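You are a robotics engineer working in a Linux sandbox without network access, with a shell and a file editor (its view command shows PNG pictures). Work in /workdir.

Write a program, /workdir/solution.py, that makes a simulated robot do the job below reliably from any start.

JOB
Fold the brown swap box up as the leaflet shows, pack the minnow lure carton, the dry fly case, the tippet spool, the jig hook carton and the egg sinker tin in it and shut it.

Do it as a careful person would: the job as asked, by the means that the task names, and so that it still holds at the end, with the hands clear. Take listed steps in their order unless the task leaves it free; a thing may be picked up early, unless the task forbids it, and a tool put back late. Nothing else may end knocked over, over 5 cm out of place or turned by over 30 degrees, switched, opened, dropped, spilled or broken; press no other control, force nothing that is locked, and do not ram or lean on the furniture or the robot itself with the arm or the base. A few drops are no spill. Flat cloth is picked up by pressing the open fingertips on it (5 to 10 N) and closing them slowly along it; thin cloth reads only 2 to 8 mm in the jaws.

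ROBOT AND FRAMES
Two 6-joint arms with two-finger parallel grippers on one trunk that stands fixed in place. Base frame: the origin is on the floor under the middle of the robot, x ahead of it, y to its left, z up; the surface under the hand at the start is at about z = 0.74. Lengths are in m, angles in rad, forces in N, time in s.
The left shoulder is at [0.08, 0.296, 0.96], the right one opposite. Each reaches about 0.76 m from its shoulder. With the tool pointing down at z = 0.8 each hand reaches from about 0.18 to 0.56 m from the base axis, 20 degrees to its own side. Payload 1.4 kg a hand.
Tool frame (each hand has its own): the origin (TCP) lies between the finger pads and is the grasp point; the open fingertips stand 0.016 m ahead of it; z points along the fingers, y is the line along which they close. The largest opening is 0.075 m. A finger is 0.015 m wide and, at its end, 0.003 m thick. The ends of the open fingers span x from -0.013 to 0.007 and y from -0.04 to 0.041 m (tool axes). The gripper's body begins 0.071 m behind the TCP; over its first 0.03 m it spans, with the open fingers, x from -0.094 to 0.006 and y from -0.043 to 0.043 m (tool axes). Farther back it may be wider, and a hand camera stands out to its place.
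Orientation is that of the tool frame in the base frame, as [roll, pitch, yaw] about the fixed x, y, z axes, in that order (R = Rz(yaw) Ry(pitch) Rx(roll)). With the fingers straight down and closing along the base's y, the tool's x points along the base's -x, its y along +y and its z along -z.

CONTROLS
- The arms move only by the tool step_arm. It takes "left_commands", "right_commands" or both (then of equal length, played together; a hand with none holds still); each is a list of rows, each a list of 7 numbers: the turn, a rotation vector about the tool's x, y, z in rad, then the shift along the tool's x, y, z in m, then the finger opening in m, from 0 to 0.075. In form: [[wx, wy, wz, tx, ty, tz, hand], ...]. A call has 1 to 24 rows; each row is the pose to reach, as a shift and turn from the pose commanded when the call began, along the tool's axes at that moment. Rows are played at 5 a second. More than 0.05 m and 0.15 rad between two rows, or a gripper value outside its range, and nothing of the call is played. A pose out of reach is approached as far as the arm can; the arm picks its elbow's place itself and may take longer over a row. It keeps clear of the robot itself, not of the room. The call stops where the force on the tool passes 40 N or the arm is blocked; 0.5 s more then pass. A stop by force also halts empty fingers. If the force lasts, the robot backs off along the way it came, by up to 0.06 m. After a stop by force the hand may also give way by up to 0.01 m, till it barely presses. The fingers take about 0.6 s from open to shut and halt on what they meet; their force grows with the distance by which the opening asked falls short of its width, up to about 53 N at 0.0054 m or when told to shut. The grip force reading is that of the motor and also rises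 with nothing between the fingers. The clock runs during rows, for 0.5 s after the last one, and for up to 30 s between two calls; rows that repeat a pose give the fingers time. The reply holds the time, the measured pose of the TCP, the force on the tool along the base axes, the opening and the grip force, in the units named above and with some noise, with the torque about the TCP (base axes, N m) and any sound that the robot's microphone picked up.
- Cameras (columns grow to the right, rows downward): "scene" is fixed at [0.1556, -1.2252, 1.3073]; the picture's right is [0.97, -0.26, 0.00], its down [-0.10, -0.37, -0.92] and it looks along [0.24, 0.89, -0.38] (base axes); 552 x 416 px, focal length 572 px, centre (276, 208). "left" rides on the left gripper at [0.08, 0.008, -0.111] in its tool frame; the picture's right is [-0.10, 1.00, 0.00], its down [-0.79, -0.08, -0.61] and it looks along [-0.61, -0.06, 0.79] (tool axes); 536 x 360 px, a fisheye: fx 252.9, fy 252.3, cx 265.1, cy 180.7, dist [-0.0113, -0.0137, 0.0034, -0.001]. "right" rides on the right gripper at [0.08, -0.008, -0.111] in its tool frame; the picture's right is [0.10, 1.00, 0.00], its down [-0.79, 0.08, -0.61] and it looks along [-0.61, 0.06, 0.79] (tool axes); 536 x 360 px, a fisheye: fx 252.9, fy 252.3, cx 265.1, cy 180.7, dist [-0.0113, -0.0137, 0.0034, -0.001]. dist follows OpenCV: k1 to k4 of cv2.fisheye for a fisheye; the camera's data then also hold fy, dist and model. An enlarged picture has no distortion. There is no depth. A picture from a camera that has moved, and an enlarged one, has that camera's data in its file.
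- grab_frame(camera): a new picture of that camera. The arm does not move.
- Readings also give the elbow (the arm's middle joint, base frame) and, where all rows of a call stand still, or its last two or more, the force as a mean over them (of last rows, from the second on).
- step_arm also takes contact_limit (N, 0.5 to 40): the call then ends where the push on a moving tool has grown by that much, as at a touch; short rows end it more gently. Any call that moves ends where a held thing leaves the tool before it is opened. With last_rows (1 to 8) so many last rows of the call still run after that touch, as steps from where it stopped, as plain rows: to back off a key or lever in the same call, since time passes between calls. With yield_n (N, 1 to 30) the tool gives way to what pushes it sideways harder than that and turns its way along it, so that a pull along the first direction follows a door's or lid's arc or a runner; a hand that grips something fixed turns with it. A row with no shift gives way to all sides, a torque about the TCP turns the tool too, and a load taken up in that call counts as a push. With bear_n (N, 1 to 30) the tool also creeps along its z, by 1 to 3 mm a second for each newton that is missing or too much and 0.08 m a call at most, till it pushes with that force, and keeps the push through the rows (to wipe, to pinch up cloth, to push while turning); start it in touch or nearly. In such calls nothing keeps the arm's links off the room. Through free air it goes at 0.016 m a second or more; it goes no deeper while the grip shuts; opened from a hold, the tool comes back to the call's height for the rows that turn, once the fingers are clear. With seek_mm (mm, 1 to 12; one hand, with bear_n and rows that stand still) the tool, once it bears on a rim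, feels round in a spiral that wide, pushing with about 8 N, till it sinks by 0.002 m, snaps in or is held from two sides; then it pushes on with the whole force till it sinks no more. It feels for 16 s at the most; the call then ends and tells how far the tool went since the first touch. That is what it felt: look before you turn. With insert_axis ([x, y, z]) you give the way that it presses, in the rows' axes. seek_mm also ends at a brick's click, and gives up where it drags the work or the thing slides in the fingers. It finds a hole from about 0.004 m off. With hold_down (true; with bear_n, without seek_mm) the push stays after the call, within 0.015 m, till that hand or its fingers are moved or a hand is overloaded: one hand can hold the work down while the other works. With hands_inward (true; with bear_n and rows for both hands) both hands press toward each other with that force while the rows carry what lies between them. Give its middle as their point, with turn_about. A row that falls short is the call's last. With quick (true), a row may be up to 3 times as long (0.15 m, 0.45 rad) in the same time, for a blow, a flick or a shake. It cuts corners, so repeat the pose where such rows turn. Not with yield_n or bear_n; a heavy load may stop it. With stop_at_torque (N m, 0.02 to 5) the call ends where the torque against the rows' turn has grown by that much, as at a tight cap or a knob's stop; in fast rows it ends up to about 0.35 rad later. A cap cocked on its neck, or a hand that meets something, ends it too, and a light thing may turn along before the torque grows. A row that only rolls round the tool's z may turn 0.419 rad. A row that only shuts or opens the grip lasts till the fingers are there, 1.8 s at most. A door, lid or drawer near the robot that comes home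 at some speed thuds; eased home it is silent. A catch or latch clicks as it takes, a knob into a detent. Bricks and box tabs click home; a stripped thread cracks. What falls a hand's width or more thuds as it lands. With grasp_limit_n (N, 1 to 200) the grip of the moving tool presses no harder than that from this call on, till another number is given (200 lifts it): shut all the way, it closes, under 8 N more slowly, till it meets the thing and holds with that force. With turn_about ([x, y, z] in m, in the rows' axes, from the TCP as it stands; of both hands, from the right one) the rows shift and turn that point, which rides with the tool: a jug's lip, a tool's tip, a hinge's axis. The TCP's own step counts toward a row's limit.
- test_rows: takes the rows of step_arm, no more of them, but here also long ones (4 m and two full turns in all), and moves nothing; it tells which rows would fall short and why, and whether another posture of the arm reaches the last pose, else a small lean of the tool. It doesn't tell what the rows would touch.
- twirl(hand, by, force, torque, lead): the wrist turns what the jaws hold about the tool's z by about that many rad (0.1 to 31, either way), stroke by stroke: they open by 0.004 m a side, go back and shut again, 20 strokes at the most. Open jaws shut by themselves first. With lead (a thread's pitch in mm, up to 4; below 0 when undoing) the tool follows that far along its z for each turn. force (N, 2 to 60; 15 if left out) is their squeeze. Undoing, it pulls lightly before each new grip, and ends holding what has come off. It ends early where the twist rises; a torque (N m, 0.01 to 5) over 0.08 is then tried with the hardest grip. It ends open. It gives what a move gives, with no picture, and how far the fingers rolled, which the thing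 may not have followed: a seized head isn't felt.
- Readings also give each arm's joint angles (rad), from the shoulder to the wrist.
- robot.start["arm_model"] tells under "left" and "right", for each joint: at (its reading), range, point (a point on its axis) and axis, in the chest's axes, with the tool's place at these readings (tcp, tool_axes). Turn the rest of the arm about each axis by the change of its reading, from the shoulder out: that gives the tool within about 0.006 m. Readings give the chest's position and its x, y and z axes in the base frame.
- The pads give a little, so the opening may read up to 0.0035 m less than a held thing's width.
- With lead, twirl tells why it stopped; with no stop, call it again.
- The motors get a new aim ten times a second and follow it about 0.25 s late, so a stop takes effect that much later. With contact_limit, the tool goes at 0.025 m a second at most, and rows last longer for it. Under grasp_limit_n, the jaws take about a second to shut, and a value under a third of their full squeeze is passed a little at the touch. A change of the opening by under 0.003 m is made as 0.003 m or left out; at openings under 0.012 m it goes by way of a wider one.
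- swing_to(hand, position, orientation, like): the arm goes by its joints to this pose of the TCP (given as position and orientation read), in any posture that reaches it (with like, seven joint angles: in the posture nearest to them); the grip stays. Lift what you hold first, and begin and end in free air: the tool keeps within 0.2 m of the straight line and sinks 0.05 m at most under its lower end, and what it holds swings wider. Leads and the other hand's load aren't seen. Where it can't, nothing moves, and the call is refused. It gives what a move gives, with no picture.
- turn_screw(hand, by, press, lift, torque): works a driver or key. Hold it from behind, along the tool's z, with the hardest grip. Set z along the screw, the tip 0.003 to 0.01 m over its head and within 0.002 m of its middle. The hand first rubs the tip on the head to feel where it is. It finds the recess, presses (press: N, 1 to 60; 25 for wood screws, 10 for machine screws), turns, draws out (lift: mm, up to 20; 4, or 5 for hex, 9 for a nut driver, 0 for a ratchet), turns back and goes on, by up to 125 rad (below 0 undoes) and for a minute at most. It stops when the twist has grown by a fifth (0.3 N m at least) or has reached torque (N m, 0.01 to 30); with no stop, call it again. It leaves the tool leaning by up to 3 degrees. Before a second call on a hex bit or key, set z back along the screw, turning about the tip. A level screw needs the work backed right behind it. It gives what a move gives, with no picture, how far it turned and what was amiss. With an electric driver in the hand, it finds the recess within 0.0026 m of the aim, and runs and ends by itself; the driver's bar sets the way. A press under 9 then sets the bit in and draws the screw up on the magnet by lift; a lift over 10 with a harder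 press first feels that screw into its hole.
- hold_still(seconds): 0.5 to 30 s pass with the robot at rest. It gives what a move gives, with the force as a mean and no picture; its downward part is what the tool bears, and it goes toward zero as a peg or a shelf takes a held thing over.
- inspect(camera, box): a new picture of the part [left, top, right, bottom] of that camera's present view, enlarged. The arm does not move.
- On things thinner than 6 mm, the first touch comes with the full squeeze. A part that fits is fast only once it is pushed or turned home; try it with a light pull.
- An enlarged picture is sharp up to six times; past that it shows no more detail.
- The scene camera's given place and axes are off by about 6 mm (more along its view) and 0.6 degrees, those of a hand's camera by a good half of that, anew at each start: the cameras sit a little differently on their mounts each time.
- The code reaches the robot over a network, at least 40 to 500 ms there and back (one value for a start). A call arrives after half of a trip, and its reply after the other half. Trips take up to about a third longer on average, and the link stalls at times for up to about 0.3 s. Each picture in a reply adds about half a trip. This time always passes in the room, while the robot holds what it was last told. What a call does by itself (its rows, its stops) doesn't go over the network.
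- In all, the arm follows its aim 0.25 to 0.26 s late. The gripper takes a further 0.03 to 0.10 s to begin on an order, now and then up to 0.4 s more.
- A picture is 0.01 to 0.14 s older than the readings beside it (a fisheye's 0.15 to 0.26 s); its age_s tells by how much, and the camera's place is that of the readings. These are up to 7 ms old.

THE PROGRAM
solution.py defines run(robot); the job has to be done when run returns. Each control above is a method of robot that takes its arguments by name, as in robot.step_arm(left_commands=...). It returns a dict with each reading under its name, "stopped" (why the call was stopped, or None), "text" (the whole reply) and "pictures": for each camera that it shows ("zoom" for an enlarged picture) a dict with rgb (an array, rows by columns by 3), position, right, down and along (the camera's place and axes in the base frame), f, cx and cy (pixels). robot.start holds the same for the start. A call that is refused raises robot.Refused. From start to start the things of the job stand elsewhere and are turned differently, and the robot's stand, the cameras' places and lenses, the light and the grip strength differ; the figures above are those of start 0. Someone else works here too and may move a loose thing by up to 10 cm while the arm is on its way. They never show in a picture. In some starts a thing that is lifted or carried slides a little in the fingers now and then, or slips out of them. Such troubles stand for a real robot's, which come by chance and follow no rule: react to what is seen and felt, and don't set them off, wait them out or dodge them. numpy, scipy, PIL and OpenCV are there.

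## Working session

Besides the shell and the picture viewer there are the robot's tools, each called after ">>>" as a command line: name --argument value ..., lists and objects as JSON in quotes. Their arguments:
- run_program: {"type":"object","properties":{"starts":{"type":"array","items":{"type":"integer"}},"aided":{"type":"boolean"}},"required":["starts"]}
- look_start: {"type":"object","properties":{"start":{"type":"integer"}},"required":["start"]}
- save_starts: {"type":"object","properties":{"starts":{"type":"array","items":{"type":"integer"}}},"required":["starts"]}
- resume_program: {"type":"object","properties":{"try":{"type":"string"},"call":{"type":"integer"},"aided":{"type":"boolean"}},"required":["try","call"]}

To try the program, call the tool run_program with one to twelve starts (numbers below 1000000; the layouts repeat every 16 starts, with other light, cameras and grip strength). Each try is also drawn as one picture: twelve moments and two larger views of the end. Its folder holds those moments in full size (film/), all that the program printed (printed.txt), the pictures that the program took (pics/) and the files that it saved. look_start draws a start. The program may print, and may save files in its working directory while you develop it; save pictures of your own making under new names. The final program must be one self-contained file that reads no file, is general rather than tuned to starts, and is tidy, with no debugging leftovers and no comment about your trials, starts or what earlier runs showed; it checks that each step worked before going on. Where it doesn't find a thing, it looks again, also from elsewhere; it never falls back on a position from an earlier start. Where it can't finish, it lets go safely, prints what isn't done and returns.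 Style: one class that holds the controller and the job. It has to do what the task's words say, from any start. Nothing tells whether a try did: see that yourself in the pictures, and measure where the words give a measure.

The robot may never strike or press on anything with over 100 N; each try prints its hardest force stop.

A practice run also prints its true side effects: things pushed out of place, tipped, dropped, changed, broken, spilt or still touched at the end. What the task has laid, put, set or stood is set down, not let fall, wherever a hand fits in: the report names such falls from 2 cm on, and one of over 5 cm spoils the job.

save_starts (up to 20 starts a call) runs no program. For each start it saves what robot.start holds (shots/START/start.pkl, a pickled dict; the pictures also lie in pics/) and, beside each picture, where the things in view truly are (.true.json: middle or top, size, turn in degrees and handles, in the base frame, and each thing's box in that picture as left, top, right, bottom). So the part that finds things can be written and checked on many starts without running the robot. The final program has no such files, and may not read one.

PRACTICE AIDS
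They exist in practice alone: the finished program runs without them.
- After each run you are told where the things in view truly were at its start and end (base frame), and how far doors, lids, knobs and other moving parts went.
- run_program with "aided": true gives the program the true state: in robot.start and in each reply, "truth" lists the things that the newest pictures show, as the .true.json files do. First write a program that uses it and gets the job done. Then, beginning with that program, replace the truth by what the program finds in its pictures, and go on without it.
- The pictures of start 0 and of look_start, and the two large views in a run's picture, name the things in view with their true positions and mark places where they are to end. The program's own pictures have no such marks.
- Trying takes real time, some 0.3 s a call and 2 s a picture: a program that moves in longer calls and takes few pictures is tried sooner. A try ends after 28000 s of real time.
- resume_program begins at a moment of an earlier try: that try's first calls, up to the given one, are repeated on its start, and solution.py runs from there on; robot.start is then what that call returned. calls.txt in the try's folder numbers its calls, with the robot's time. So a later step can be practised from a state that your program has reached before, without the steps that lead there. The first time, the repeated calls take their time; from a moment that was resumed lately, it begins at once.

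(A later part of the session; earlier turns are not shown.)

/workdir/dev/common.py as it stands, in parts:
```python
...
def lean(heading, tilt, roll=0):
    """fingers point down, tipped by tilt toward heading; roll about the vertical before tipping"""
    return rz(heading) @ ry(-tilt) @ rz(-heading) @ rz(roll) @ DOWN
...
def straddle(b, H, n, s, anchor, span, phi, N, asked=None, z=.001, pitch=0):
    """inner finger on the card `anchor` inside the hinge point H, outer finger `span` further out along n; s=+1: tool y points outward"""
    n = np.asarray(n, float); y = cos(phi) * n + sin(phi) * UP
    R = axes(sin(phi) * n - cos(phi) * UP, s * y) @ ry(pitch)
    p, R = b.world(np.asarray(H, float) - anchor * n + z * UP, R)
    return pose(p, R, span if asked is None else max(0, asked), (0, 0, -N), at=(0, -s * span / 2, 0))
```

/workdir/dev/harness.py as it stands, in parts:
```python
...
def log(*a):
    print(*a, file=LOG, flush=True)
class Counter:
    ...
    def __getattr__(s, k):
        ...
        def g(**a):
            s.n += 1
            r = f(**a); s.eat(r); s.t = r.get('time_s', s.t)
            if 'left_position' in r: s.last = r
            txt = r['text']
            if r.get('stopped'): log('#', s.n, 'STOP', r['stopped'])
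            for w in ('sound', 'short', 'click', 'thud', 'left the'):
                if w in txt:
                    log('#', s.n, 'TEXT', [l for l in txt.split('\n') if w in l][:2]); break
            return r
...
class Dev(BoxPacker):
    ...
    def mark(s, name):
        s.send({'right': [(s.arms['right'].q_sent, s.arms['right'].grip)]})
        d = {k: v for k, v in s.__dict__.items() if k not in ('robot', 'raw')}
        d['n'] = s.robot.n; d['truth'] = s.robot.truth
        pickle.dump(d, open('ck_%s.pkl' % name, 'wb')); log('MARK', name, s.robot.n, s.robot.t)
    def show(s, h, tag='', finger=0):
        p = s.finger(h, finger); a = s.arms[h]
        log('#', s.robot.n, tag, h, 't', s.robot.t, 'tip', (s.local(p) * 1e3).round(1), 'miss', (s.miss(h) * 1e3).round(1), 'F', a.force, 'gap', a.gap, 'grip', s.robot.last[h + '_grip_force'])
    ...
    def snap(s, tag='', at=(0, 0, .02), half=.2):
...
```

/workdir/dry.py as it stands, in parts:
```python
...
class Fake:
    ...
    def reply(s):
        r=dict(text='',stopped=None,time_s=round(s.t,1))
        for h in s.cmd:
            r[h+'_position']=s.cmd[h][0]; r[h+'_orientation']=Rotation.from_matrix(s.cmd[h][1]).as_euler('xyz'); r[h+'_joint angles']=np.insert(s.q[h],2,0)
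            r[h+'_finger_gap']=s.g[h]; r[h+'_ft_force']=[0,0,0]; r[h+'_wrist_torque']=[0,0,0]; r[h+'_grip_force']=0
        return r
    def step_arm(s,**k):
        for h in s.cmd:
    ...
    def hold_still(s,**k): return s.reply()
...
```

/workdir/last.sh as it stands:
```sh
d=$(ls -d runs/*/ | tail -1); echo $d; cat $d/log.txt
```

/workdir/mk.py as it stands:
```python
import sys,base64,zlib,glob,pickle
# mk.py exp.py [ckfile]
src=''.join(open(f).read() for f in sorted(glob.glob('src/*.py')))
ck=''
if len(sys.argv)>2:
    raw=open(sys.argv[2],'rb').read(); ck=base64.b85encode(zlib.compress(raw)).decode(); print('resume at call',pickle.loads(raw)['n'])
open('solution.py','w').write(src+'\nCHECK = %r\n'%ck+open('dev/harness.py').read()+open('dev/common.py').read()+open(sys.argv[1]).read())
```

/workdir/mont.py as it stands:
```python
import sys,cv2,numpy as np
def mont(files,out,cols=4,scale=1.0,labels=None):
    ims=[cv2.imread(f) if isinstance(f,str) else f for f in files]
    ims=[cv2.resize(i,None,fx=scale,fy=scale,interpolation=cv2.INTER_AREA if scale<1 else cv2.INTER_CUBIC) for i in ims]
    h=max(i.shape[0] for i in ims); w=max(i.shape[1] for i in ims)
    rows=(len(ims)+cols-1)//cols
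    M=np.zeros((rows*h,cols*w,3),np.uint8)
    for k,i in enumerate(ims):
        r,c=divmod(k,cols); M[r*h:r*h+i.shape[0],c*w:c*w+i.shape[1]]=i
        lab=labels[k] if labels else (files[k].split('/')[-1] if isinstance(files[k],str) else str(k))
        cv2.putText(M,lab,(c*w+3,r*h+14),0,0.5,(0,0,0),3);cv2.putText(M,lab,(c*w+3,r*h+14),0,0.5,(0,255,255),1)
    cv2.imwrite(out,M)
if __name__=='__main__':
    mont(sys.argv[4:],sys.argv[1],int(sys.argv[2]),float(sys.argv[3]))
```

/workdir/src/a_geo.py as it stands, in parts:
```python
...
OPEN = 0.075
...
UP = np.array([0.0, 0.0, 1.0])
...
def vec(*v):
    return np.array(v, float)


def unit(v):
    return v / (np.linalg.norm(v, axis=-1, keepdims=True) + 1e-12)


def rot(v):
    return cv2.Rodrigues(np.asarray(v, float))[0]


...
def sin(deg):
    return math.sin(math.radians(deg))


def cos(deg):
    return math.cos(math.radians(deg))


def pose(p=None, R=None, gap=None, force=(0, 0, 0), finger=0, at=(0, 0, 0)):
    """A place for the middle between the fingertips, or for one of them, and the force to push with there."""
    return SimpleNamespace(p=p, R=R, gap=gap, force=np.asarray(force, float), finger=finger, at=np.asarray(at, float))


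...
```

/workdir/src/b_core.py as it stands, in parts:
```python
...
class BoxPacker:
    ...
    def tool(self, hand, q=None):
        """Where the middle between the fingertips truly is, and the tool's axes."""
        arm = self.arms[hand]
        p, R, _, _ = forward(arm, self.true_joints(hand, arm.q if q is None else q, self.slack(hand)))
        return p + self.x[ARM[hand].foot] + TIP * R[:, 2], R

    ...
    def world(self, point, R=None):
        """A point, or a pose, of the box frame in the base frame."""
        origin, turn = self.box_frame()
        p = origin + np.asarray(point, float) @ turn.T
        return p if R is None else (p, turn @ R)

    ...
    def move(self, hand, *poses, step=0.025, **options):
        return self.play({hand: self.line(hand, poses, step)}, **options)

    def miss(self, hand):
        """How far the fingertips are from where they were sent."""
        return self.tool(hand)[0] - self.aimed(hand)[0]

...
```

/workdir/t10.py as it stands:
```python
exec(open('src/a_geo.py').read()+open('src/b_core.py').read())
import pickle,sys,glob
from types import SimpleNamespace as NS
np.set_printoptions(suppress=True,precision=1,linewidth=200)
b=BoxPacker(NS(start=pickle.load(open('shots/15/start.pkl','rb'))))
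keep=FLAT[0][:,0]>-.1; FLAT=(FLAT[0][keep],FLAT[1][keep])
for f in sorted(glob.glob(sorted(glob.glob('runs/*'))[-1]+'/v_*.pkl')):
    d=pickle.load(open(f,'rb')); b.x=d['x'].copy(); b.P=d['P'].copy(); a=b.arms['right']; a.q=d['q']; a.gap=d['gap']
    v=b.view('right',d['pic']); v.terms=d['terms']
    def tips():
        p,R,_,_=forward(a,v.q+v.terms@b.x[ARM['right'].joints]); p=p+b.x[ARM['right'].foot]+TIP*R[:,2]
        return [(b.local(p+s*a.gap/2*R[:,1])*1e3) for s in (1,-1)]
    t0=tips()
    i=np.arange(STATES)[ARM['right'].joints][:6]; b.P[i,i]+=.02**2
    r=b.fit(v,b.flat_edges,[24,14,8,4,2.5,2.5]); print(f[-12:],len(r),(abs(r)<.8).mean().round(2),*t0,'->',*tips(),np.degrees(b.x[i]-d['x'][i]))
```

```bash
cd /workdir && sh last.sh;  python3 t10.py
```

```text
runs/019_start15/
# 62 sq right t 100.8 tip [-81.8  -0.9  -3. ] miss [-7.4 -0.7 -1.1] F [-1.7 -1.  26.2] gap 0.0691 grip 14.9
    sq {} ([0.398, -0.09, 0.741], -180.0, 0)
# 65 th0 right t 102.7 tip [-81.2   0.6  -2. ] miss [-6.7  0.6 -1. ] F [-3.6 -0.6 27.4] gap 0.0691 grip 15.2
    th0 {'Nside': 0.5} ([0.398, -0.09, 0.741], -180.0, 0)
# 68 th12 right t 105.7 tip [-80.4   0.5  -1.1] miss [-6.2  0.5 -0.3] F [-4.  -0.6 28.5] gap 0.0688 grip 13.8
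    th12 {'Nside': 12.4} ([0.398, -0.09, 0.741], -180.0, 0)
# 71 th22 right t 108.1 tip [-78.3   1.8  -1. ] miss [-4.4  1.3 -0.4] F [-4.4 -1.1 28.4] gap 0.0677 grip 15.0
    th22 {'Nside': 22.6} ([0.398, -0.09, 0.741], -180.0, 0)
# 74 rel right t 112.1 tip [-75.8  -0.4   7.2] miss [-2.3 -0.4 -0.8] F [ 4.7  3.8 -2.2] gap 0.0749 grip 0.1
    rel {'Nside': 5.8} ([0.398, -0.09, 0.742], -180.0, 0)
# 79 sq right t 119.2 tip [-82.5  -0.4  -3.2] miss [-8.9 -0.3 -1.3] F [-1.7 -0.5 27.4] gap 0.0706 grip 13.7
    sq {'Nside': 5.8} ([0.397, -0.09, 0.741], -180.0, 0)
# 82 th8 right t 122.0 tip [-80.7   1.7  -1.5] miss [-7.1  1.8 -0.5] F [-2.1 -0.9 27.7] gap 0.0702 grip 14.6
    th8 {'Nside': 10.2} ([0.397, -0.09, 0.741], -180.0, 0)
# 85 th16 right t 124.8 tip [-79.9   2.4  -0.8] miss [-6.3  2.3 -0.2] F [-3.2  0.4 28.4] gap 0.0695 grip 14.7
    th16 {'Nside': 17.5} ([0.397, -0.09, 0.741], -180.0, 0)
# 88 th24 right t 127.8 tip [-78.9   2.5  -0.4] miss [-5.4  2.1  0.3] F [-2.7  0.4 27. ] gap 0.0684 grip 13.8
    th24 {'Nside': 26.0} ([0.397, -0.09, 0.741], -180.0, 0)
# 91 th30 right t 130.4 tip [-77.4   3.4  -0.5] miss [-4.   2.8  0.2] F [-1.1  1.3 27.7] gap 0.0673 grip 14.6
    th30 {'Nside': 32.7} ([0.397, -0.09, 0.741], -180.0, 0)
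# 94 th36 right t 133.0 tip [-77.5   2.5  -1.1] miss [-3.5  2.2 -0.6] F [-2.   0.1 27.6] gap 0.0655 grip 14.8
    th36 {'Nside': 38.4} ([0.397, -0.09, 0.741], -180.0, 0)
# 97 th42 right t 135.7 tip [-89.    2.2  -1.4] miss [-9.9  2.2 -2.1] F [-3.8 -2.9 25.8] gap 0.054 grip 9.7
    th42 {'Nside': 37.2} ([0.399, -0.09, 0.741], 180.0, 0)
# 100 th48 right t 137.8 tip [-101.     2.5   -0.9] miss [-15.8   2.6  -4.5] F [-4.8 -2.1 24.5] gap 0.0392 grip 4.9
    th48 {'Nside': 36.2} ([0.401, -0.09, 0.741], 180.0, 0)
# 103 th56 right t 140.6 tip [-99.    1.9  -1.2] miss [-15.2   2.   -5.4] F [-3.8 -0.7 23.7] gap 0.0392 grip 15.5
    th56 {'Nside': 40.9} ([0.401, -0.09, 0.741], 180.0, 0)
# 106 rel right t 145.3 tip [-75.   -1.1   7. ] miss [-1.4 -1.  -0.8] F [ 5.1  4.3 -2.9] gap 0.0749 grip 0.0
    rel {'Nside': 18.8} ([0.413, -0.094, 0.742], 178.0, 0)
MARK two 109 147.3
_0064_sq.pkl 36 1.0 [-150.9   -0.7   -4.3] [-81.8  -0.9  -3. ] -> [-144.1   -2.1   -1.2] [-75.   -2.4   1.8] [-0.3 -0.5 -0.2  0.1  1.3 -0.2]
0067_th0.pkl 35 1.0 [-150.     0.3   -3. ] [-80.9   0.3  -1.9] -> [-144.    -2.    -0.7] [-74.9  -2.3   1.9] [-0.4 -0.4 -0.1  0.1  1.3 -0.2]
070_th12.pkl 32 1.0 [-148.8    0.4    6.2] [-80.4   0.5  -1.1] -> [-143.7   -1.9    7.9] [-75.2  -2.2   1.8] [-0.4 -0.4 -0.1  0.1  1.  -0. ]
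073_th22.pkl 27 1.0 [-144.3    1.8   13.2] [-78.    2.   -0.6] -> [-141.1   -0.8   13.9] [-74.7  -1.2   0.7] [-0.4 -0.2 -0.   0.1  0.7  0.1]
0076_rel.pkl 33 1.0 [-151.1   -0.5    7. ] [-76.2  -0.3   6.8] -> [-149.3   -2.     7.3] [-74.4  -2.3   7.5] [-0.3 -0.1  0.   0.1  0.3  0. ]
_0081_sq.pkl 36 1.0 [-153.1   -0.4   -4.4] [-82.5  -0.4  -3.2] -> [-145.    -1.3   -1.1] [-74.4  -1.8   2. ] [-0.5 -0.6 -0.3  0.   1.3 -0.1]
0084_th8.pkl 35 1.0 [-150.9    1.7   -1. ] [-80.7   1.7  -1.5] -> [-144.7   -1.1    1.1] [-74.5  -1.6   2. ] [-0.5 -0.4 -0.1  0.1  1.3 -0.1]
087_th16.pkl 32 1.0 [-149.2    2.2    4.8] [-79.9   2.4  -0.8] -> [-143.3   -1.     5.9] [-74.   -1.3   1.7] [-0.5 -0.2 -0.1  0.1  1.2 -0. ]
090_th24.pkl 29 1.0 [-146.4    2.2   10.7] [-78.9   2.5  -0.4] -> [-141.9   -0.6   11.4] [-74.2  -1.    1.3] [-0.5 -0.2 -0.1  0.   0.9  0.1]
093_th30.pkl 26 1.0 [-143.     3.    14.5] [-77.4   3.4  -0.5] -> [-139.5    0.1   15. ] [-73.7  -0.3   0.5] [-0.5 -0.1 -0.   0.1  0.6  0.2]
096_th36.pkl 23 1.0 [-140.5    2.3   17.3] [-83.5   2.5  -0.7] -> [-137.1    0.4   18.1] [-79.9  -0.    0.5] [-0.5 -0.1 -0.1  0.1  0.5  0.2]
099_th42.pkl 18 1.0 [-138.9    2.4   17.5] [-95.1   2.5  -0.8] -> [-136.9    1.1   18.5] [-93.1   0.8   0.3] [-0.3 -0.1 -0.1  0.1  0.2  0.1]
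102_th48.pkl 10 1.0 [-135.7    1.9   16.6] [-100.6    2.    -0.9] -> [-136.     2.3   17.3] [-100.9    2.4   -0.3] [-0.1 -0.1 -0.   0.1 -0.2  0. ]
105_th56.pkl 7 1.0 [-132.6    1.9   19. ] [-99.    1.9  -1.2] -> [-133.2    1.9   19.6] [-99.8   1.8  -0.8] [-0.1 -0.   0.   0.1 -0.2  0. ]
0108_rel.pkl 31 1.0 [-150.5   -0.9    6.8] [-75.6  -1.3   6.3] -> [-157.4    0.4    7.2] [-82.6   2.7   6.4] [ 1.5 -0.2  0.4  0.2  0.1 -0.6]
```

```bash
cd /workdir
cat >> dev/common.py <<'E'
TRUE_OFF = vec(-.0045, -.0019)
def cheat(b):
    b.snap('cheat'); T = b.robot.truth; n = max(t['n'] for t in T.values()); A, B = [], []
    piv = {'right side': (-.1015, -.0005), 'left side': (.1015, -.0005), 'front wall': (0, .0815), 'back wall': (0, -.0815)}
    for k, p in piv.items():
        if k in T and T[k]['n'] == n: A.append(p); B.append(T[k]['pivot'][:2])
    box = T['brown swap box']; yaws = [math.radians((box['yaw'] + 360) % 360 - 180)]
    for k, s in (('right side', 90), ('left side', -90), ('front wall', 0), ('back wall', 180)):
        if k in T and T[k]['n'] == n: yaws.append((math.atan2(T[k]['axis'][1], T[k]['axis'][0]) - math.radians(s) + math.pi) % (2 * math.pi) - math.pi)
    yaw = np.mean(yaws[1:] or yaws); R = rot((0, 0, yaw))[:2, :2]
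    c = np.mean([box['centre'][:2]] + [q - R @ p for p, q in zip(np.array(A), np.array(B))], 0)
    b.x[:2] = c + TRUE_OFF; b.x[5] = yaw - .008; log('   cheat', c.round(4), np.degrees(yaws).round(1))
def now(b, name):
    return b.robot.truth[name]['now']
def pinch(b, h, H, n, s, L, a, th0, th1, N=26, S=15, tag=''):
    St = lambda *q, **k: straddle(b, H, n, s, *q, **k)
    sp0 = a + L * cos(th0); op = min(OPEN, sp0 + .005)
    b.move(h, St(a, op, 0, 0, z=.012 + L * sin(th0)), St(a, op, -4, 0, z=.008), step=.01)
    b.move(h, St(a, op, -4, 1, z=0), St(a, op, -4, 1, z=0), step=.003)
    b.move(h, St(a, op, -4, N, z=0), step=.003)
    b.move(h, *[St(a, sp0, -4, N, sp0 - .015, z=0)] * 6, step=.003, grasp_limit_n=S); b.show(h, 'sq', -s)
    rows = []
    for th in np.linspace(th0, th1, 9):
        d = vec(a + L * cos(th), L * sin(th) - .003); bite = L * sin(th0)
        sp = math.sqrt(d @ d - bite ** 2); phi = math.degrees(math.atan2(d[1], d[0]) - math.atan2(bite, sp))
        rows.append(St(a, sp, phi, N, sp - .012, z=0))
    b.move(h, *rows, step=.003); b.show(h, 'up', -s); b.snap('up' + tag, H + .02 * UP, .12)
    b.move(h, St(a, op, phi * .3, N / 2, z=0), St(a, op, 0, 0, z=.002), St(a, op, 0, 0, z=.01), step=.004)
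E
cat > exp/e11.py <<'E'
def main(b):
    H, n, s, h = vec(-.1015, 0, 0), vec(-1, 0, 0), 1, 'right'
    S = lambda *a, **k: straddle(b, H, n, s, *a, **k)
    def sh(t): b.show(h, t, -s); b.snap(t, (-.1, 0, .02), .12)
    b.move(h, pose(b.tool(h)[0] + .03 * UP)); cheat(b)
    pinch(b, h, H, n, s, .043, .029, 19, 72, S=11); cheat(b)
    b.mark('three')
    a = .004
    for over in (0, 15, 30):
        b.move(h, S(a + .004, .052, 0, 0, z=.008), S(a + .004, .052, 0, 1, z=0), S(a + .004, .052, 0, 18, z=0), step=.004)
        b.move(h, S(a, .006, 0, 18, 0, z=0), S(a, .006, 0, 18, 0, z=0), S(a, .006, over, 15, 0, z=0), S(a, .006, over, 15, 0, z=0), step=.003, grasp_limit_n=40); sh('over%d' % over)
        b.move(h, S(a, .006, 0, 12, z=0), S(a, .05, 0, 8, z=0), S(a + .002, .052, 0, 0, z=.012), step=.004); cheat(b)
    b.robot.hold_still(seconds=20); sh('wait'); b.mark('end')
E
python3 mk.py exp/e11.py runs/019_start15/ck_two.pkl; python3 dry.py 2>&1 | tail -1
```

```text
resume at call 109
dry ok 137 calls 48 s
```

>>> resume_program --try "019_start15" --call 109 --aided true

```text
start 15: the program ran to its end; ended at 221 s after 30 calls; force stops 0; side effects: none; picture: runs/020_start15/film.png
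truly, at the start (base frame, m): brown swap box middle [0.4, -0.09, 0.741], turned -180.0 degrees; minnow lure carton middle [0.505, 0.23, 0.76], turned -90.0 degrees; brown swap box inside top [0.4, -0.092, 0.743], turned -180.0 degrees; dry fly case middle [0.42, 0.27, 0.757], turned -90.0 degrees; tippet spool middle [0.49, 0.136, 0.757], turned 102.0 degrees; jig hook carton middle [0.42, 0.178, 0.757], turned -90.0 degrees; egg sinker tin middle [0.339, 0.27, 0.758], turned 23.0 degrees; brown swap box right side middle [0.277, -0.09, 0.741], turned to 0.0 degrees (shut 90.0, open 0.0); brown swap box right front ear middle [0.277, 0.015, 0.741], turned to -0.0 degrees (shut 90.0, open 0.0); brown swap box front wall middle [0.4, 0.013, 0.741], turned to -0.0 degrees (shut 90.0, open 0.0); brown swap box right back ear middle [0.277, -0.193, 0.741], turned to 0.0 degrees (shut 90.0, open 0.0); brown swap box wall top middle [0.4, 0.038, 0.741], turned to -0.0 degrees (shut 90.0, open 0.0); brown swap box inner wall middle [0.4, 0.062, 0.741], turned to 0.0 degrees (shut 90.0, open 0.0); brown swap box back wall middle [0.4, -0.194, 0.741], turned to -0.0 degrees (shut 90.0, open 0.0); swap goods board middle [0.4, 0.23, 0.744], turned -90.0 degrees; brown swap box right lid wing middle [0.287, -0.294, 0.741], turned to 0.0 degrees (shut 90.0, open 0.0)
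truly, at the end (base frame, m): brown swap box middle [0.42, -0.096, 0.742], turned 178.0 degrees; minnow lure carton middle [0.505, 0.23, 0.76], turned -90.0 degrees; brown swap box inside top [0.42, -0.097, 0.743], turned 178.0 degrees; dry fly case middle [0.42, 0.27, 0.757], turned -90.0 degrees; tippet spool middle [0.49, 0.136, 0.757], turned 102.0 degrees; jig hook carton middle [0.42, 0.178, 0.757], turned -90.0 degrees; egg sinker tin middle [0.339, 0.27, 0.758], turned 23.0 degrees; brown swap box right side middle [0.301, -0.091, 0.753], turned to 33.1 degrees (shut 90.0, open 0.0); brown swap box right back ear middle [0.297, -0.193, 0.753], turned to 0.0 degrees (shut 90.0, open 0.0); brown swap box right front ear middle [0.305, 0.014, 0.753], turned to 0.0 degrees (shut 90.0, open 0.0); brown swap box back wall middle [0.416, -0.199, 0.742], turned to 0.0 degrees (shut 90.0, open 0.0); brown swap box front wall middle [0.424, 0.008, 0.742], turned to 0.1 degrees (shut 90.0, open 0.0); brown swap box wall top middle [0.425, 0.032, 0.742], turned to -0.0 degrees (shut 90.0, open 0.0); brown swap box right lid wing middle [0.299, -0.295, 0.742], turned to 0.0 degrees (shut 90.0, open 0.0); brown swap box inner wall middle [0.426, 0.057, 0.742], turned to -0.0 degrees (shut 90.0, open 0.0); brown swap box lid middle [0.412, -0.297, 0.742], turned to -0.0 degrees (shut 90.0, open 0.0)
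truly, parts that move: brown swap box right side turns from 90 (shut) to 0 (open) degrees: 0 at the start, 0 to 72.1 on the way, 33.1 at the end; brown swap box right front ear turns from 90 (shut) to 0 (open) degrees: -0 at the start, -0 to -0 on the way, 0 at the end; brown swap box front wall turns from 90 (shut) to 0 (open) degrees: -0 at the start, -0 to 0.2 on the way, 0.1 at the end; brown swap box right back ear turns from 90 (shut) to 0 (open) degrees: 0 at the start, 0 to 0 on the way, 0 at the end; brown swap box wall top turns from 90 (shut) to 0 (open) degrees: -0 at the start, -0 to -0 on the way, -0 at the end; brown swap box inner wall turns from 90 (shut) to 0 (open) degrees: 0 at the start, 0 to 0 on the way, -0 at the end; brown swap box back wall turns from 90 (shut) to 0 (open) degrees: -0 at the start, -0 to -0 on the way, 0 at the end; brown swap box right lid wing turns from 90 (shut) to 0 (open) degrees: 0 at the start, 0 to 0 on the way, 0 at the end
```

```bash
cd /workdir && sh last.sh; cat > ms.sh <<'E'
d=$(ls -d runs/*/ | tail -1); python3 mont.py v/a.png ${2:-4} ${3:-0.55} $(ls $d/s_*.jpg | grep -E "${1:-.}" | head -12)
E
sh ms.sh
```

```text
runs/020_start15/
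    cheat {'Nside': 18.8} ([0.413, -0.094, 0.742], 178.0, 0)
   cheat [ 0.4131 -0.0944] [-2.  -1.7 -1.7 -1.7]
# 116 sq right t 155.9 tip [-81.9  -1.5  -2.9] miss [-8.3 -1.1 -1.1] F [-0.5  0.3 26.4] gap 0.0673 grip 13.5
# 117 up right t 160.0 tip [-77.4   1.   -2.6] miss [-3.4  1.  -2.7] F [-3.4 -1.9 25.7] gap 0.0522 grip 6.5
    up {'Nside': 33.1} ([0.42, -0.096, 0.741], 178.0, 0)
    cheat {'Nside': 33.1} ([0.42, -0.096, 0.742], 178.0, 0)
   cheat [ 0.4201 -0.0954] [-2.  -2.3 -2.3 -2.3]
MARK three 121 165.2
# 123 over0 right t 170.2 tip [-137.3  -11.9   43.6] miss [-37.4 -10.1  43.6] F [-0.4  0.4 -0.6] gap 0.0 grip 0.0
    over0 {'Nside': 33.1} ([0.42, -0.096, 0.742], 178.0, 0)
    cheat {'Nside': 33.1} ([0.42, -0.096, 0.742], 178.0, 0)
   cheat [ 0.4201 -0.0954] [-2.  -2.3 -2.3 -2.3]
# 128 over15 right t 180.4 tip [-116.3   -4.    38.9] miss [-16.1  -3.2  38.2] F [-3.5 -2.2  0.4] gap 0.0 grip 0.0
    over15 {'Nside': 33.1} ([0.42, -0.096, 0.742], 178.0, 0)
    cheat {'Nside': 33.1} ([0.42, -0.096, 0.742], 178.0, 0)
   cheat [ 0.4201 -0.0954] [-2.  -2.3 -2.3 -2.3]
# 133 over30 right t 193.1 tip [-97.9  -1.   24.5] miss [ 2.2 -1.1 23. ] F [-4.3 -2.7  0.8] gap 0.0 grip 0.0
    over30 {'Nside': 33.1} ([0.42, -0.096, 0.742], 178.0, 0)
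    cheat {'Nside': 33.1} ([0.42, -0.096, 0.742], 178.0, 0)
   cheat [ 0.4201 -0.0954] [-2.  -2.3 -2.3 -2.3]
# 137 wait right t 219.6 tip [-109.    -2.8   77.1] miss [-13.9  -0.8  67.6] F [-0.8  1.7 -2. ] gap 0.0529 grip 0.2
    wait {'Nside': 33.1} ([0.42, -0.096, 0.742], 178.0, 0)
MARK end 139 220.7
```

View /workdir/v/a.png

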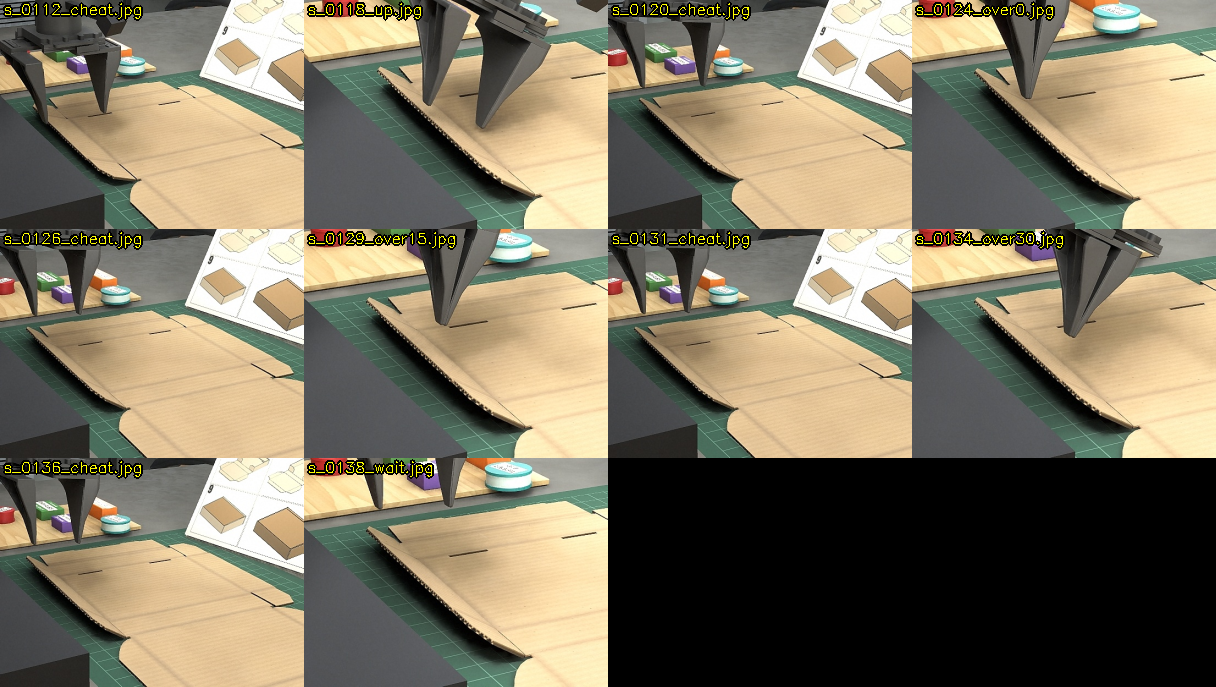

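```bash
cd /workdir && python3 - <<'E'
s=open('dev/harness.py').read()
a=s.index("            for w in ("); z=s.index("            return r\n        return g")
s=s[:a]+"""            odd = [l for l in txt.split('\\n') if not l.startswith(('time_s', 'left_', 'right_', 'chest', 'left joints', 'right joints', 'truth')) and l.strip()]
            if odd and k not in ('inspect', 'grab_frame'): log('#', s.n, 'TEXT', [l[:260] for l in odd])
"""+s[z:]
open('dev/harness.py','w').write(s)
s=open('exp/e11.py').read()
s=s[:s.index("    b.mark('three')")]+"    b.show(h); log(b.robot.last['text']); log([k for k in b.robot.last])\n"
open('exp/e11b.py','w').write(s)
E
python3 mk.py exp/e11b.py runs/019_start15/ck_two.pkl; python3 dry.py 2>&1 | tail -1
```

```text
resume at call 109
dry ok 120 calls 16 s
```

>>> resume_program --try "019_start15" --call 109 --aided true

```text
start 15: the program ran to its end; ended at 164 s after 11 calls; force stops 0; side effects: none; picture: runs/021_start15/film.png
truly, at the start (base frame, m): brown swap box middle [0.4, -0.09, 0.741], turned -180.0 degrees; minnow lure carton middle [0.505, 0.23, 0.76], turned -90.0 degrees; brown swap box inside top [0.4, -0.092, 0.743], turned -180.0 degrees; dry fly case middle [0.42, 0.27, 0.757], turned -90.0 degrees; tippet spool middle [0.49, 0.136, 0.757], turned 102.0 degrees; jig hook carton middle [0.42, 0.178, 0.757], turned -90.0 degrees; egg sinker tin middle [0.339, 0.27, 0.758], turned 23.0 degrees; brown swap box right side middle [0.277, -0.09, 0.741], turned to 0.0 degrees (shut 90.0, open 0.0); brown swap box right front ear middle [0.277, 0.015, 0.741], turned to -0.0 degrees (shut 90.0, open 0.0); brown swap box front wall middle [0.4, 0.013, 0.741], turned to -0.0 degrees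 (shut 90.0, open 0.0); brown swap box right back ear middle [0.277, -0.193, 0.741], turned to 0.0 degrees (shut 90.0, open 0.0); brown swap box wall top middle [0.4, 0.038, 0.741], turned to -0.0 degrees (shut 90.0, open 0.0); brown swap box inner wall middle [0.4, 0.062, 0.741], turned to 0.0 degrees (shut 90.0, open 0.0); brown swap box back wall middle [0.4, -0.194, 0.741], turned to -0.0 degrees (shut 90.0, open 0.0); swap goods board middle [0.4, 0.23, 0.744], turned -90.0 degrees; brown swap box right lid wing middle [0.287, -0.294, 0.741], turned to 0.0 degrees (shut 90.0, open 0.0)
truly, at the end (base frame, m): brown swap box middle [0.412, -0.094, 0.742], turned 178.0 degrees; minnow lure carton middle [0.505, 0.23, 0.76], turned -90.0 degrees; brown swap box inside top [0.412, -0.096, 0.743], turned 178.0 degrees; dry fly case middle [0.42, 0.27, 0.757], turned -90.0 degrees; tippet spool middle [0.49, 0.136, 0.757], turned 102.0 degrees; jig hook carton middle [0.42, 0.178, 0.757], turned -90.0 degrees; egg sinker tin middle [0.339, 0.27, 0.758], turned 23.0 degrees; brown swap box right side middle [0.293, -0.091, 0.754], turned to 34.6 degrees (shut 90.0, open 0.0); brown swap box right back ear middle [0.291, -0.194, 0.754], turned to 0.0 degrees (shut 90.0, open 0.0); brown swap box right front ear middle [0.296, 0.014, 0.754], turned to 0.0 degrees (shut 90.0, open 0.0); brown swap box back wall middle [0.41, -0.198, 0.742], turned to -0.0 degrees (shut 90.0, open 0.0); brown swap box front wall middle [0.415, 0.009, 0.742], turned to 0.1 degrees (shut 90.0, open 0.0); brown swap box wall top middle [0.416, 0.034, 0.742], turned to -0.0 degrees (shut 90.0, open 0.0); brown swap box inner wall middle [0.417, 0.058, 0.742], turned to -0.0 degrees (shut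 90.0, open 0.0); brown swap box right lid wing middle [0.294, -0.295, 0.742], turned to 0.0 degrees (shut 90.0, open 0.0); brown swap box lid middle [0.407, -0.296, 0.742], turned to 0.0 degrees (shut 90.0, open 0.0)
truly, parts that move: brown swap box right side turns from 90 (shut) to 0 (open) degrees: 0 at the start, 0 to 71.7 on the way, 34.6 at the end; brown swap box right front ear turns from 90 (shut) to 0 (open) degrees: -0 at the start, -0 to -0 on the way, 0 at the end; brown swap box front wall turns from 90 (shut) to 0 (open) degrees: -0 at the start, -0 to 0.2 on the way, 0.1 at the end; brown swap box right back ear turns from 90 (shut) to 0 (open) degrees: 0 at the start, 0 to 0 on the way, 0 at the end; brown swap box wall top turns from 90 (shut) to 0 (open) degrees: -0 at the start, -0 to -0 on the way, -0 at the end; brown swap box inner wall turns from 90 (shut) to 0 (open) degrees: 0 at the start, 0 to 0 on the way, -0 at the end; brown swap box back wall turns from 90 (shut) to 0 (open) degrees: -0 at the start, -0 to -0 on the way, -0 at the end; brown swap box right lid wing turns from 90 (shut) to 0 (open) degrees: 0 at the start, 0 to 0 on the way, 0 at the end
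```

```bash
cd /workdir && sh last.sh
```

```text
runs/021_start15/
    cheat {'Nside': 18.8} ([0.413, -0.094, 0.742], 178.0, 0)
   cheat [ 0.4131 -0.0944] [-2.  -1.7 -1.7 -1.7]
# 116 sq right t 155.8 tip [-82.3  -1.6  -3.3] miss [-8.7 -1.3 -1.5] F [-0.8 -0.2 26.4] gap 0.0673 grip 14.0
# 117 up right t 159.9 tip [-77.1   1.1  -2.6] miss [-3.3  1.1 -2.7] F [-3.2 -1.4 26.4] gap 0.0526 grip 7.2
    up {'Nside': 71.7} ([0.412, -0.094, 0.741], 179.0, 0)
    cheat {'Nside': 34.6} ([0.412, -0.094, 0.742], 178.0, 0)
   cheat [ 0.4124 -0.0944] [-2.  -1.7 -1.7 -1.7]
# 120  right t 163.6 tip [-112.1   -0.4    9. ] miss [-3.  -0.4 -1.1] F [-0.9 -2.4 -2.5] gap 0.0749 grip 0.0
time_s: 163.6
left_position: [0.3023, 0.3784, 0.9748]
left_orientation: [3.136, -0.002, -3.128]
left_ft_force: [-3.1, -1.8, -1.5]
left_wrist_torque: [-0.04, -0.11, 0.02]
left_finger_gap: 0.0
left_grip_force: 39.5
left_joint angles: [-0.267, 0.094, 0.0, 1.747, 1.3, 1.576, -0.253]
left_elbow: [0.103, 0.312, 1.2229]
right_position: [0.2996, -0.0824, 0.7665]
right_orientation: [-3.126, 0.014, -1.558]
right_ft_force: [-0.9, -2.4, -2.5]
right_wrist_torque: [0.08, 0.01, -0.01]
right_finger_gap: 0.0749
right_grip_force: 0.0
right_joint angles: [0.833, 0.585, 0.0, 1.981, 0.555, 1.574, -0.75]
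right_elbow: [0.172, -0.1778, 1.18]
right joints allow a turn about the tool's z of: [2.967, -1.222]
chest position: [-0.0, -0.0002, 0.9603]
chest axes: [[1.0, 0.0, 0.0], [0.0, 1.0, 0.0], [0.0, 0.0, 1.0]]
['stopped', 'text', 'time_s', 'left_position', 'left_orientation', 'left_ft_force', 'left_wrist_torque', 'left_finger_gap', 'left_grip_force', 'left_joint angles', 'left_elbow', 'right_position', 'right_orientation', 'right_ft_force', 'right_wrist_torque', 'right_finger_gap', 'right_grip_force', 'right_joint angles', 'right_elbow', "right joints allow a turn about the tool's z of", 'chest position', 'chest axes', 'truth', 'pictures']
```

```bash
cd /workdir
python3 - <<'E'
s=open('/workdir/dev/harness.py').read()
s=s.replace("if odd and k not in ('inspect', 'grab_frame'): log(","odd = [l for l in odd if 'joints allow' not in l and len(l) > (0 if k not in ('inspect', 'grab_frame') else 90)]\n            if odd: log(")
open('/workdir/dev/harness.py','w').write(s)
s=open('/workdir/exp/e11.py').read()
s=s.replace("19, 72, S=11)","19, 76, S=12)").replace("for over in (0, 15, 30):","for over in (0, 15, 30, 30.1):").replace("sh('over%d' % over)\n","sh('over%d' % over)\n        if over == 30.1: b.robot.hold_still(seconds=20)\n")
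open('/workdir/exp/e11.py','w').write(s)
E
python3 mk.py exp/e11.py runs/019_start15/ck_two.pkl; python3 dry.py 2>&1 | tail -1
```

```text
resume at call 109
dry ok 143 calls 60 s
```

>>> resume_program --try "019_start15" --call 109 --aided true

```text
start 15: the program ran to its end; ended at 253 s after 36 calls; force stops 0; side effects: none; picture: runs/022_start15/film.png
truly, at the start (base frame, m): brown swap box middle [0.4, -0.09, 0.741], turned -180.0 degrees; minnow lure carton middle [0.505, 0.23, 0.76], turned -90.0 degrees; brown swap box inside top [0.4, -0.092, 0.743], turned -180.0 degrees; dry fly case middle [0.42, 0.27, 0.757], turned -90.0 degrees; tippet spool middle [0.49, 0.136, 0.757], turned 102.0 degrees; jig hook carton middle [0.42, 0.178, 0.757], turned -90.0 degrees; egg sinker tin middle [0.339, 0.27, 0.758], turned 23.0 degrees; brown swap box right side middle [0.277, -0.09, 0.741], turned to 0.0 degrees (shut 90.0, open 0.0); brown swap box right front ear middle [0.277, 0.015, 0.741], turned to -0.0 degrees (shut 90.0, open 0.0); brown swap box front wall middle [0.4, 0.013, 0.741], turned to -0.0 degrees (shut 90.0, open 0.0); brown swap box right back ear middle [0.277, -0.193, 0.741], turned to 0.0 degrees (shut 90.0, open 0.0); brown swap box wall top middle [0.4, 0.038, 0.741], turned to -0.0 degrees (shut 90.0, open 0.0); brown swap box inner wall middle [0.4, 0.062, 0.741], turned to 0.0 degrees (shut 90.0, open 0.0); brown swap box back wall middle [0.4, -0.194, 0.741], turned to -0.0 degrees (shut 90.0, open 0.0); swap goods board middle [0.4, 0.23, 0.744], turned -90.0 degrees; brown swap box right lid wing middle [0.287, -0.294, 0.741], turned to 0.0 degrees (shut 90.0, open 0.0)
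truly, at the end (base frame, m): brown swap box middle [0.447, -0.087, 0.742], turned 179.0 degrees; minnow lure carton middle [0.505, 0.23, 0.76], turned -90.0 degrees; brown swap box inside top [0.447, -0.089, 0.743], turned 179.0 degrees; dry fly case middle [0.42, 0.27, 0.757], turned -90.0 degrees; tippet spool middle [0.49, 0.136, 0.757], turned 102.0 degrees; jig hook carton middle [0.42, 0.178, 0.757], turned -90.0 degrees; egg sinker tin middle [0.339, 0.27, 0.758], turned 23.0 degrees; brown swap box right side middle [0.337, -0.085, 0.762], turned to 67.4 degrees (shut 90.0, open 0.0); brown swap box right back ear middle [0.335, -0.188, 0.761], turned to 0.0 degrees (shut 90.0, open 0.0); brown swap box right front ear middle [0.339, 0.02, 0.761], turned to -0.0 degrees (shut 90.0, open 0.0); brown swap box back wall middle [0.445, -0.19, 0.742], turned to -0.0 degrees (shut 90.0, open 0.0); brown swap box front wall middle [0.448, 0.016, 0.742], turned to 0.5 degrees (shut 90.0, open 0.0); brown swap box wall top middle [0.449, 0.041, 0.742], turned to -0.1 degrees (shut 90.0, open 0.0); brown swap box right lid wing middle [0.33, -0.289, 0.742], turned to 0.0 degrees (shut 90.0, open 0.0); brown swap box inner wall middle [0.449, 0.065, 0.742], turned to -0.0 degrees (shut 90.0, open 0.0); brown swap box lid middle [0.443, -0.288, 0.741], turned to 0.0 degrees (shut 90.0, open 0.0)
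truly, parts that move: brown swap box right side turns from 90 (shut) to 0 (open) degrees: 0 at the start, 0 to 114.7 on the way, 67.4 at the end; brown swap box right front ear turns from 90 (shut) to 0 (open) degrees: -0 at the start, -0 to -0 on the way, -0 at the end; brown swap box front wall turns from 90 (shut) to 0 (open) degrees: -0 at the start, -0 to 0.6 on the way, 0.5 at the end; brown swap box right back ear turns from 90 (shut) to 0 (open) degrees: 0 at the start, 0 to 0 on the way, 0 at the end; brown swap box wall top turns from 90 (shut) to 0 (open) degrees: -0 at the start, -0.1 to -0 on the way, -0.1 at the end; brown swap box inner wall turns from 90 (shut) to 0 (open) degrees: 0 at the start, 0 to 0 on the way, -0 at the end; brown swap box back wall turns from 90 (shut) to 0 (open) degrees: -0 at the start, -0 to 0.1 on the way, -0 at the end; brown swap box right lid wing turns from 90 (shut) to 0 (open) degrees: 0 at the start, 0 to 0 on the way, 0 at the end
```

```bash
cd /workdir && sh last.sh | cut -c1-400; sh ms.sh
```

```text
runs/022_start15/
    cheat {'Nside': 18.8} ([0.413, -0.094, 0.742], 178.0, 0)
   cheat [ 0.4131 -0.0944] [-2.  -1.7 -1.7 -1.7]
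# 116 sq right t 155.7 tip [-81.2  -1.6  -3.9] miss [-7.9 -1.2 -2.1] F [-1.2 -0.6 26.2] gap 0.0677 grip 13.9
# 117 up right t 159.8 tip [-79.3   0.3  -2.5] miss [-4.4  0.3 -3.2] F [-4.4 -2.2 26.5] gap 0.0486 grip 5.4
    up {'Nside': 71.1} ([0.415, -0.095, 0.741], 178.0, 0)
    cheat {'Nside': 35.1} ([0.419, -0.095, 0.742], 178.0, 0)
   cheat [ 0.4191 -0.0954] [-2.  -2.3 -2.3 -2.3]
MARK three 121 164.6
# 123 over0 right t 169.7 tip [-103.6    0.7    0.4] miss [-4.2  0.9  0.4] F [-4.3  0.1 16.8] gap 0.0022 grip 49.1
    over0 {'Nside': 88.5} ([0.419, -0.094, 0.741], 178.0, 0)
    cheat {'Nside': 45.1} ([0.423, -0.096, 0.742], 177.0, 0)
   cheat [ 0.4231 -0.0956] [-3.  -2.9 -2.9 -2.9]
# 128 over15 right t 179.5 tip [-100.8    0.2   -0.2] miss [-1.6  0.3 -0.7] F [-6.1 -1.7 15.2] gap 0.0025 grip 50.9
    over15 {'Nside': 101.7} ([0.423, -0.095, 0.741], 177.0, 0)
    cheat {'Nside': 54.0} ([0.426, -0.096, 0.742], 176.0, 0)
   cheat [ 0.4261 -0.0961] [-4.  -3.4 -3.4 -3.4]
# 133 over30 right t 191.7 tip [-78.9   4.8  -1.6] miss [20.1  3.4 -2.5] F [-7.7 -2.4 17.3] gap 0.0029 grip 51.2
    over30 {'Nside': 110.1, 'front wall': 0.6, 'Fside': 0.5} ([0.447, -0.093, 0.741], 176.0, 0)
    cheat {'Nside': 60.4} ([0.436, -0.092, 0.742], 178.0, 0)
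   cheat [ 0.4359 -0.0916] [-2.  -1.7 -1.7 -1.7]
# 138 over30 right t 205.3 tip [-84.5   3.8  -1.9] miss [14.4  3.3 -2.8] F [-5.6 -2.1 16.2] gap 0.0029 grip 46.2
    over30 {'Nside': 112.5, 'front wall': 0.6, 'Fside': 0.7} ([0.451, -0.087, 0.741], 178.0, 0)
    cheat {'Nside': 67.4, 'front wall': 0.5} ([0.447, -0.087, 0.742], 179.0, 0)
   cheat [ 0.4466 -0.0871] [-1.  -1.1 -1.1 -1.1]
# 143 wait right t 251.9 tip [-105.7   -7.8   10.2] miss [ 1.3 -4.2 -1.9] F [-0.9  0.5 -3.4] gap 0.05 grip 0.0
    wait {'Nside': 67.4, 'front wall': 0.5} ([0.447, -0.087, 0.742], 179.0, 0)
MARK end 145 253.0
```

```bash
cd /workdir
cat >> dev/common.py <<'E'
def hold(b, h, p, R, N=28):
    W = b.world; p = vec(*p)
    b.move(h, pose(W(p + .08 * UP), R, 0), pose(W(p + .012 * UP)))
    b.move(h, pose(W(p), force=(0, 0, -1)), pose(force=(0, 0, -1)), step=.004)
    b.move(h, pose(force=(0, 0, -N))); b.show(h, 'hold')
def unhold(b, h, up=.08):
    b.move(h, pose(force=(0, 0, 0))); b.move(h, pose(b.tool(h)[0] + up * UP))
E
cat > exp/e12.py <<'E'
def main(b):
    H, n, s, h = vec(-.1015, 0, 0), vec(-1, 0, 0), 1, 'right'
    S = lambda *a, **k: straddle(b, H, n, s, *a, **k)
    def sh(t): b.show(h, t); b.snap(t, (-.05, 0, .03), .16)
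    a = .004
    b.move(h, S(a + .004, .052, 0, 0, z=.008), S(a + .004, .052, 0, 1, z=0), S(a + .004, .052, 0, 18, z=0), step=.004)
    b.move(h, S(a, .006, 0, 18, 0, z=0), S(a, .006, 0, 18, 0, z=0), S(a, .006, 10, 15, 0, z=0), step=.003, grasp_limit_n=200)
    b.move(h, S(a, .006, 0, 12, z=0), S(a, .05, 0, 8, z=0), S(a + .002, .052, 0, 0, z=.012), S(a + .002, .052, 0, 0, z=.06), step=.004); cheat(b)
    R = lean(0, 10, 60); y = -.045
    b.move(h, pose(b.world((-.145, y, .06)), R, 0))
    hold(b, 'left', (.03, .05, .001), lean(-80, 35, -80)); cheat(b); b.mark('held')
    for top in (140, 160):
        th = now(b, 'right side')
        def at(th, F, r=.033):
            d = vec(-cos(th), 0, sin(th)); t = vec(sin(th), 0, cos(th))
            if th < 90: p = H + vec(-.043 * cos(th) - .007, y, r * sin(th)); t = unit(t + vec(1, 0, 0))
            else: p = H + y * vec(0, 1, 0) + r * d - .005 * t
            return pose(b.world(p), R, 0, F * t), t
        p0 = at(th - 12, 0)[0]; b.move(h, pose(p0.p + .04 * UP, R, 0), p0, step=.01); F = 0
        while th < top:
            th = min(top, th + 12); P, t = at(th, F); b.move(h, P, step=.004)
            lag = -b.miss(h) @ t; F = max(0, F + 350 * lag); log('th', round(th), 'F', round(F, 1), 'lag', round(lag * 1e3, 1)); sh('th%d' % th)
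        b.move(h, at(top, F)[0], step=.004); sh('top')
        b.move(h, at(top - 30, F * .4)[0], at(top - 60, 0)[0], at(top - 85, 0)[0], step=.005); b.move(h, pose(b.tool(h)[0] + .04 * UP)); cheat(b)
        b.mark('top%d' % top)
E
python3 mk.py exp/e12.py runs/022_start15/ck_three.pkl; python3 dry.py 2>&1 | tail -1
```

```text
resume at call 121
dry ok 183 calls 61 s
```

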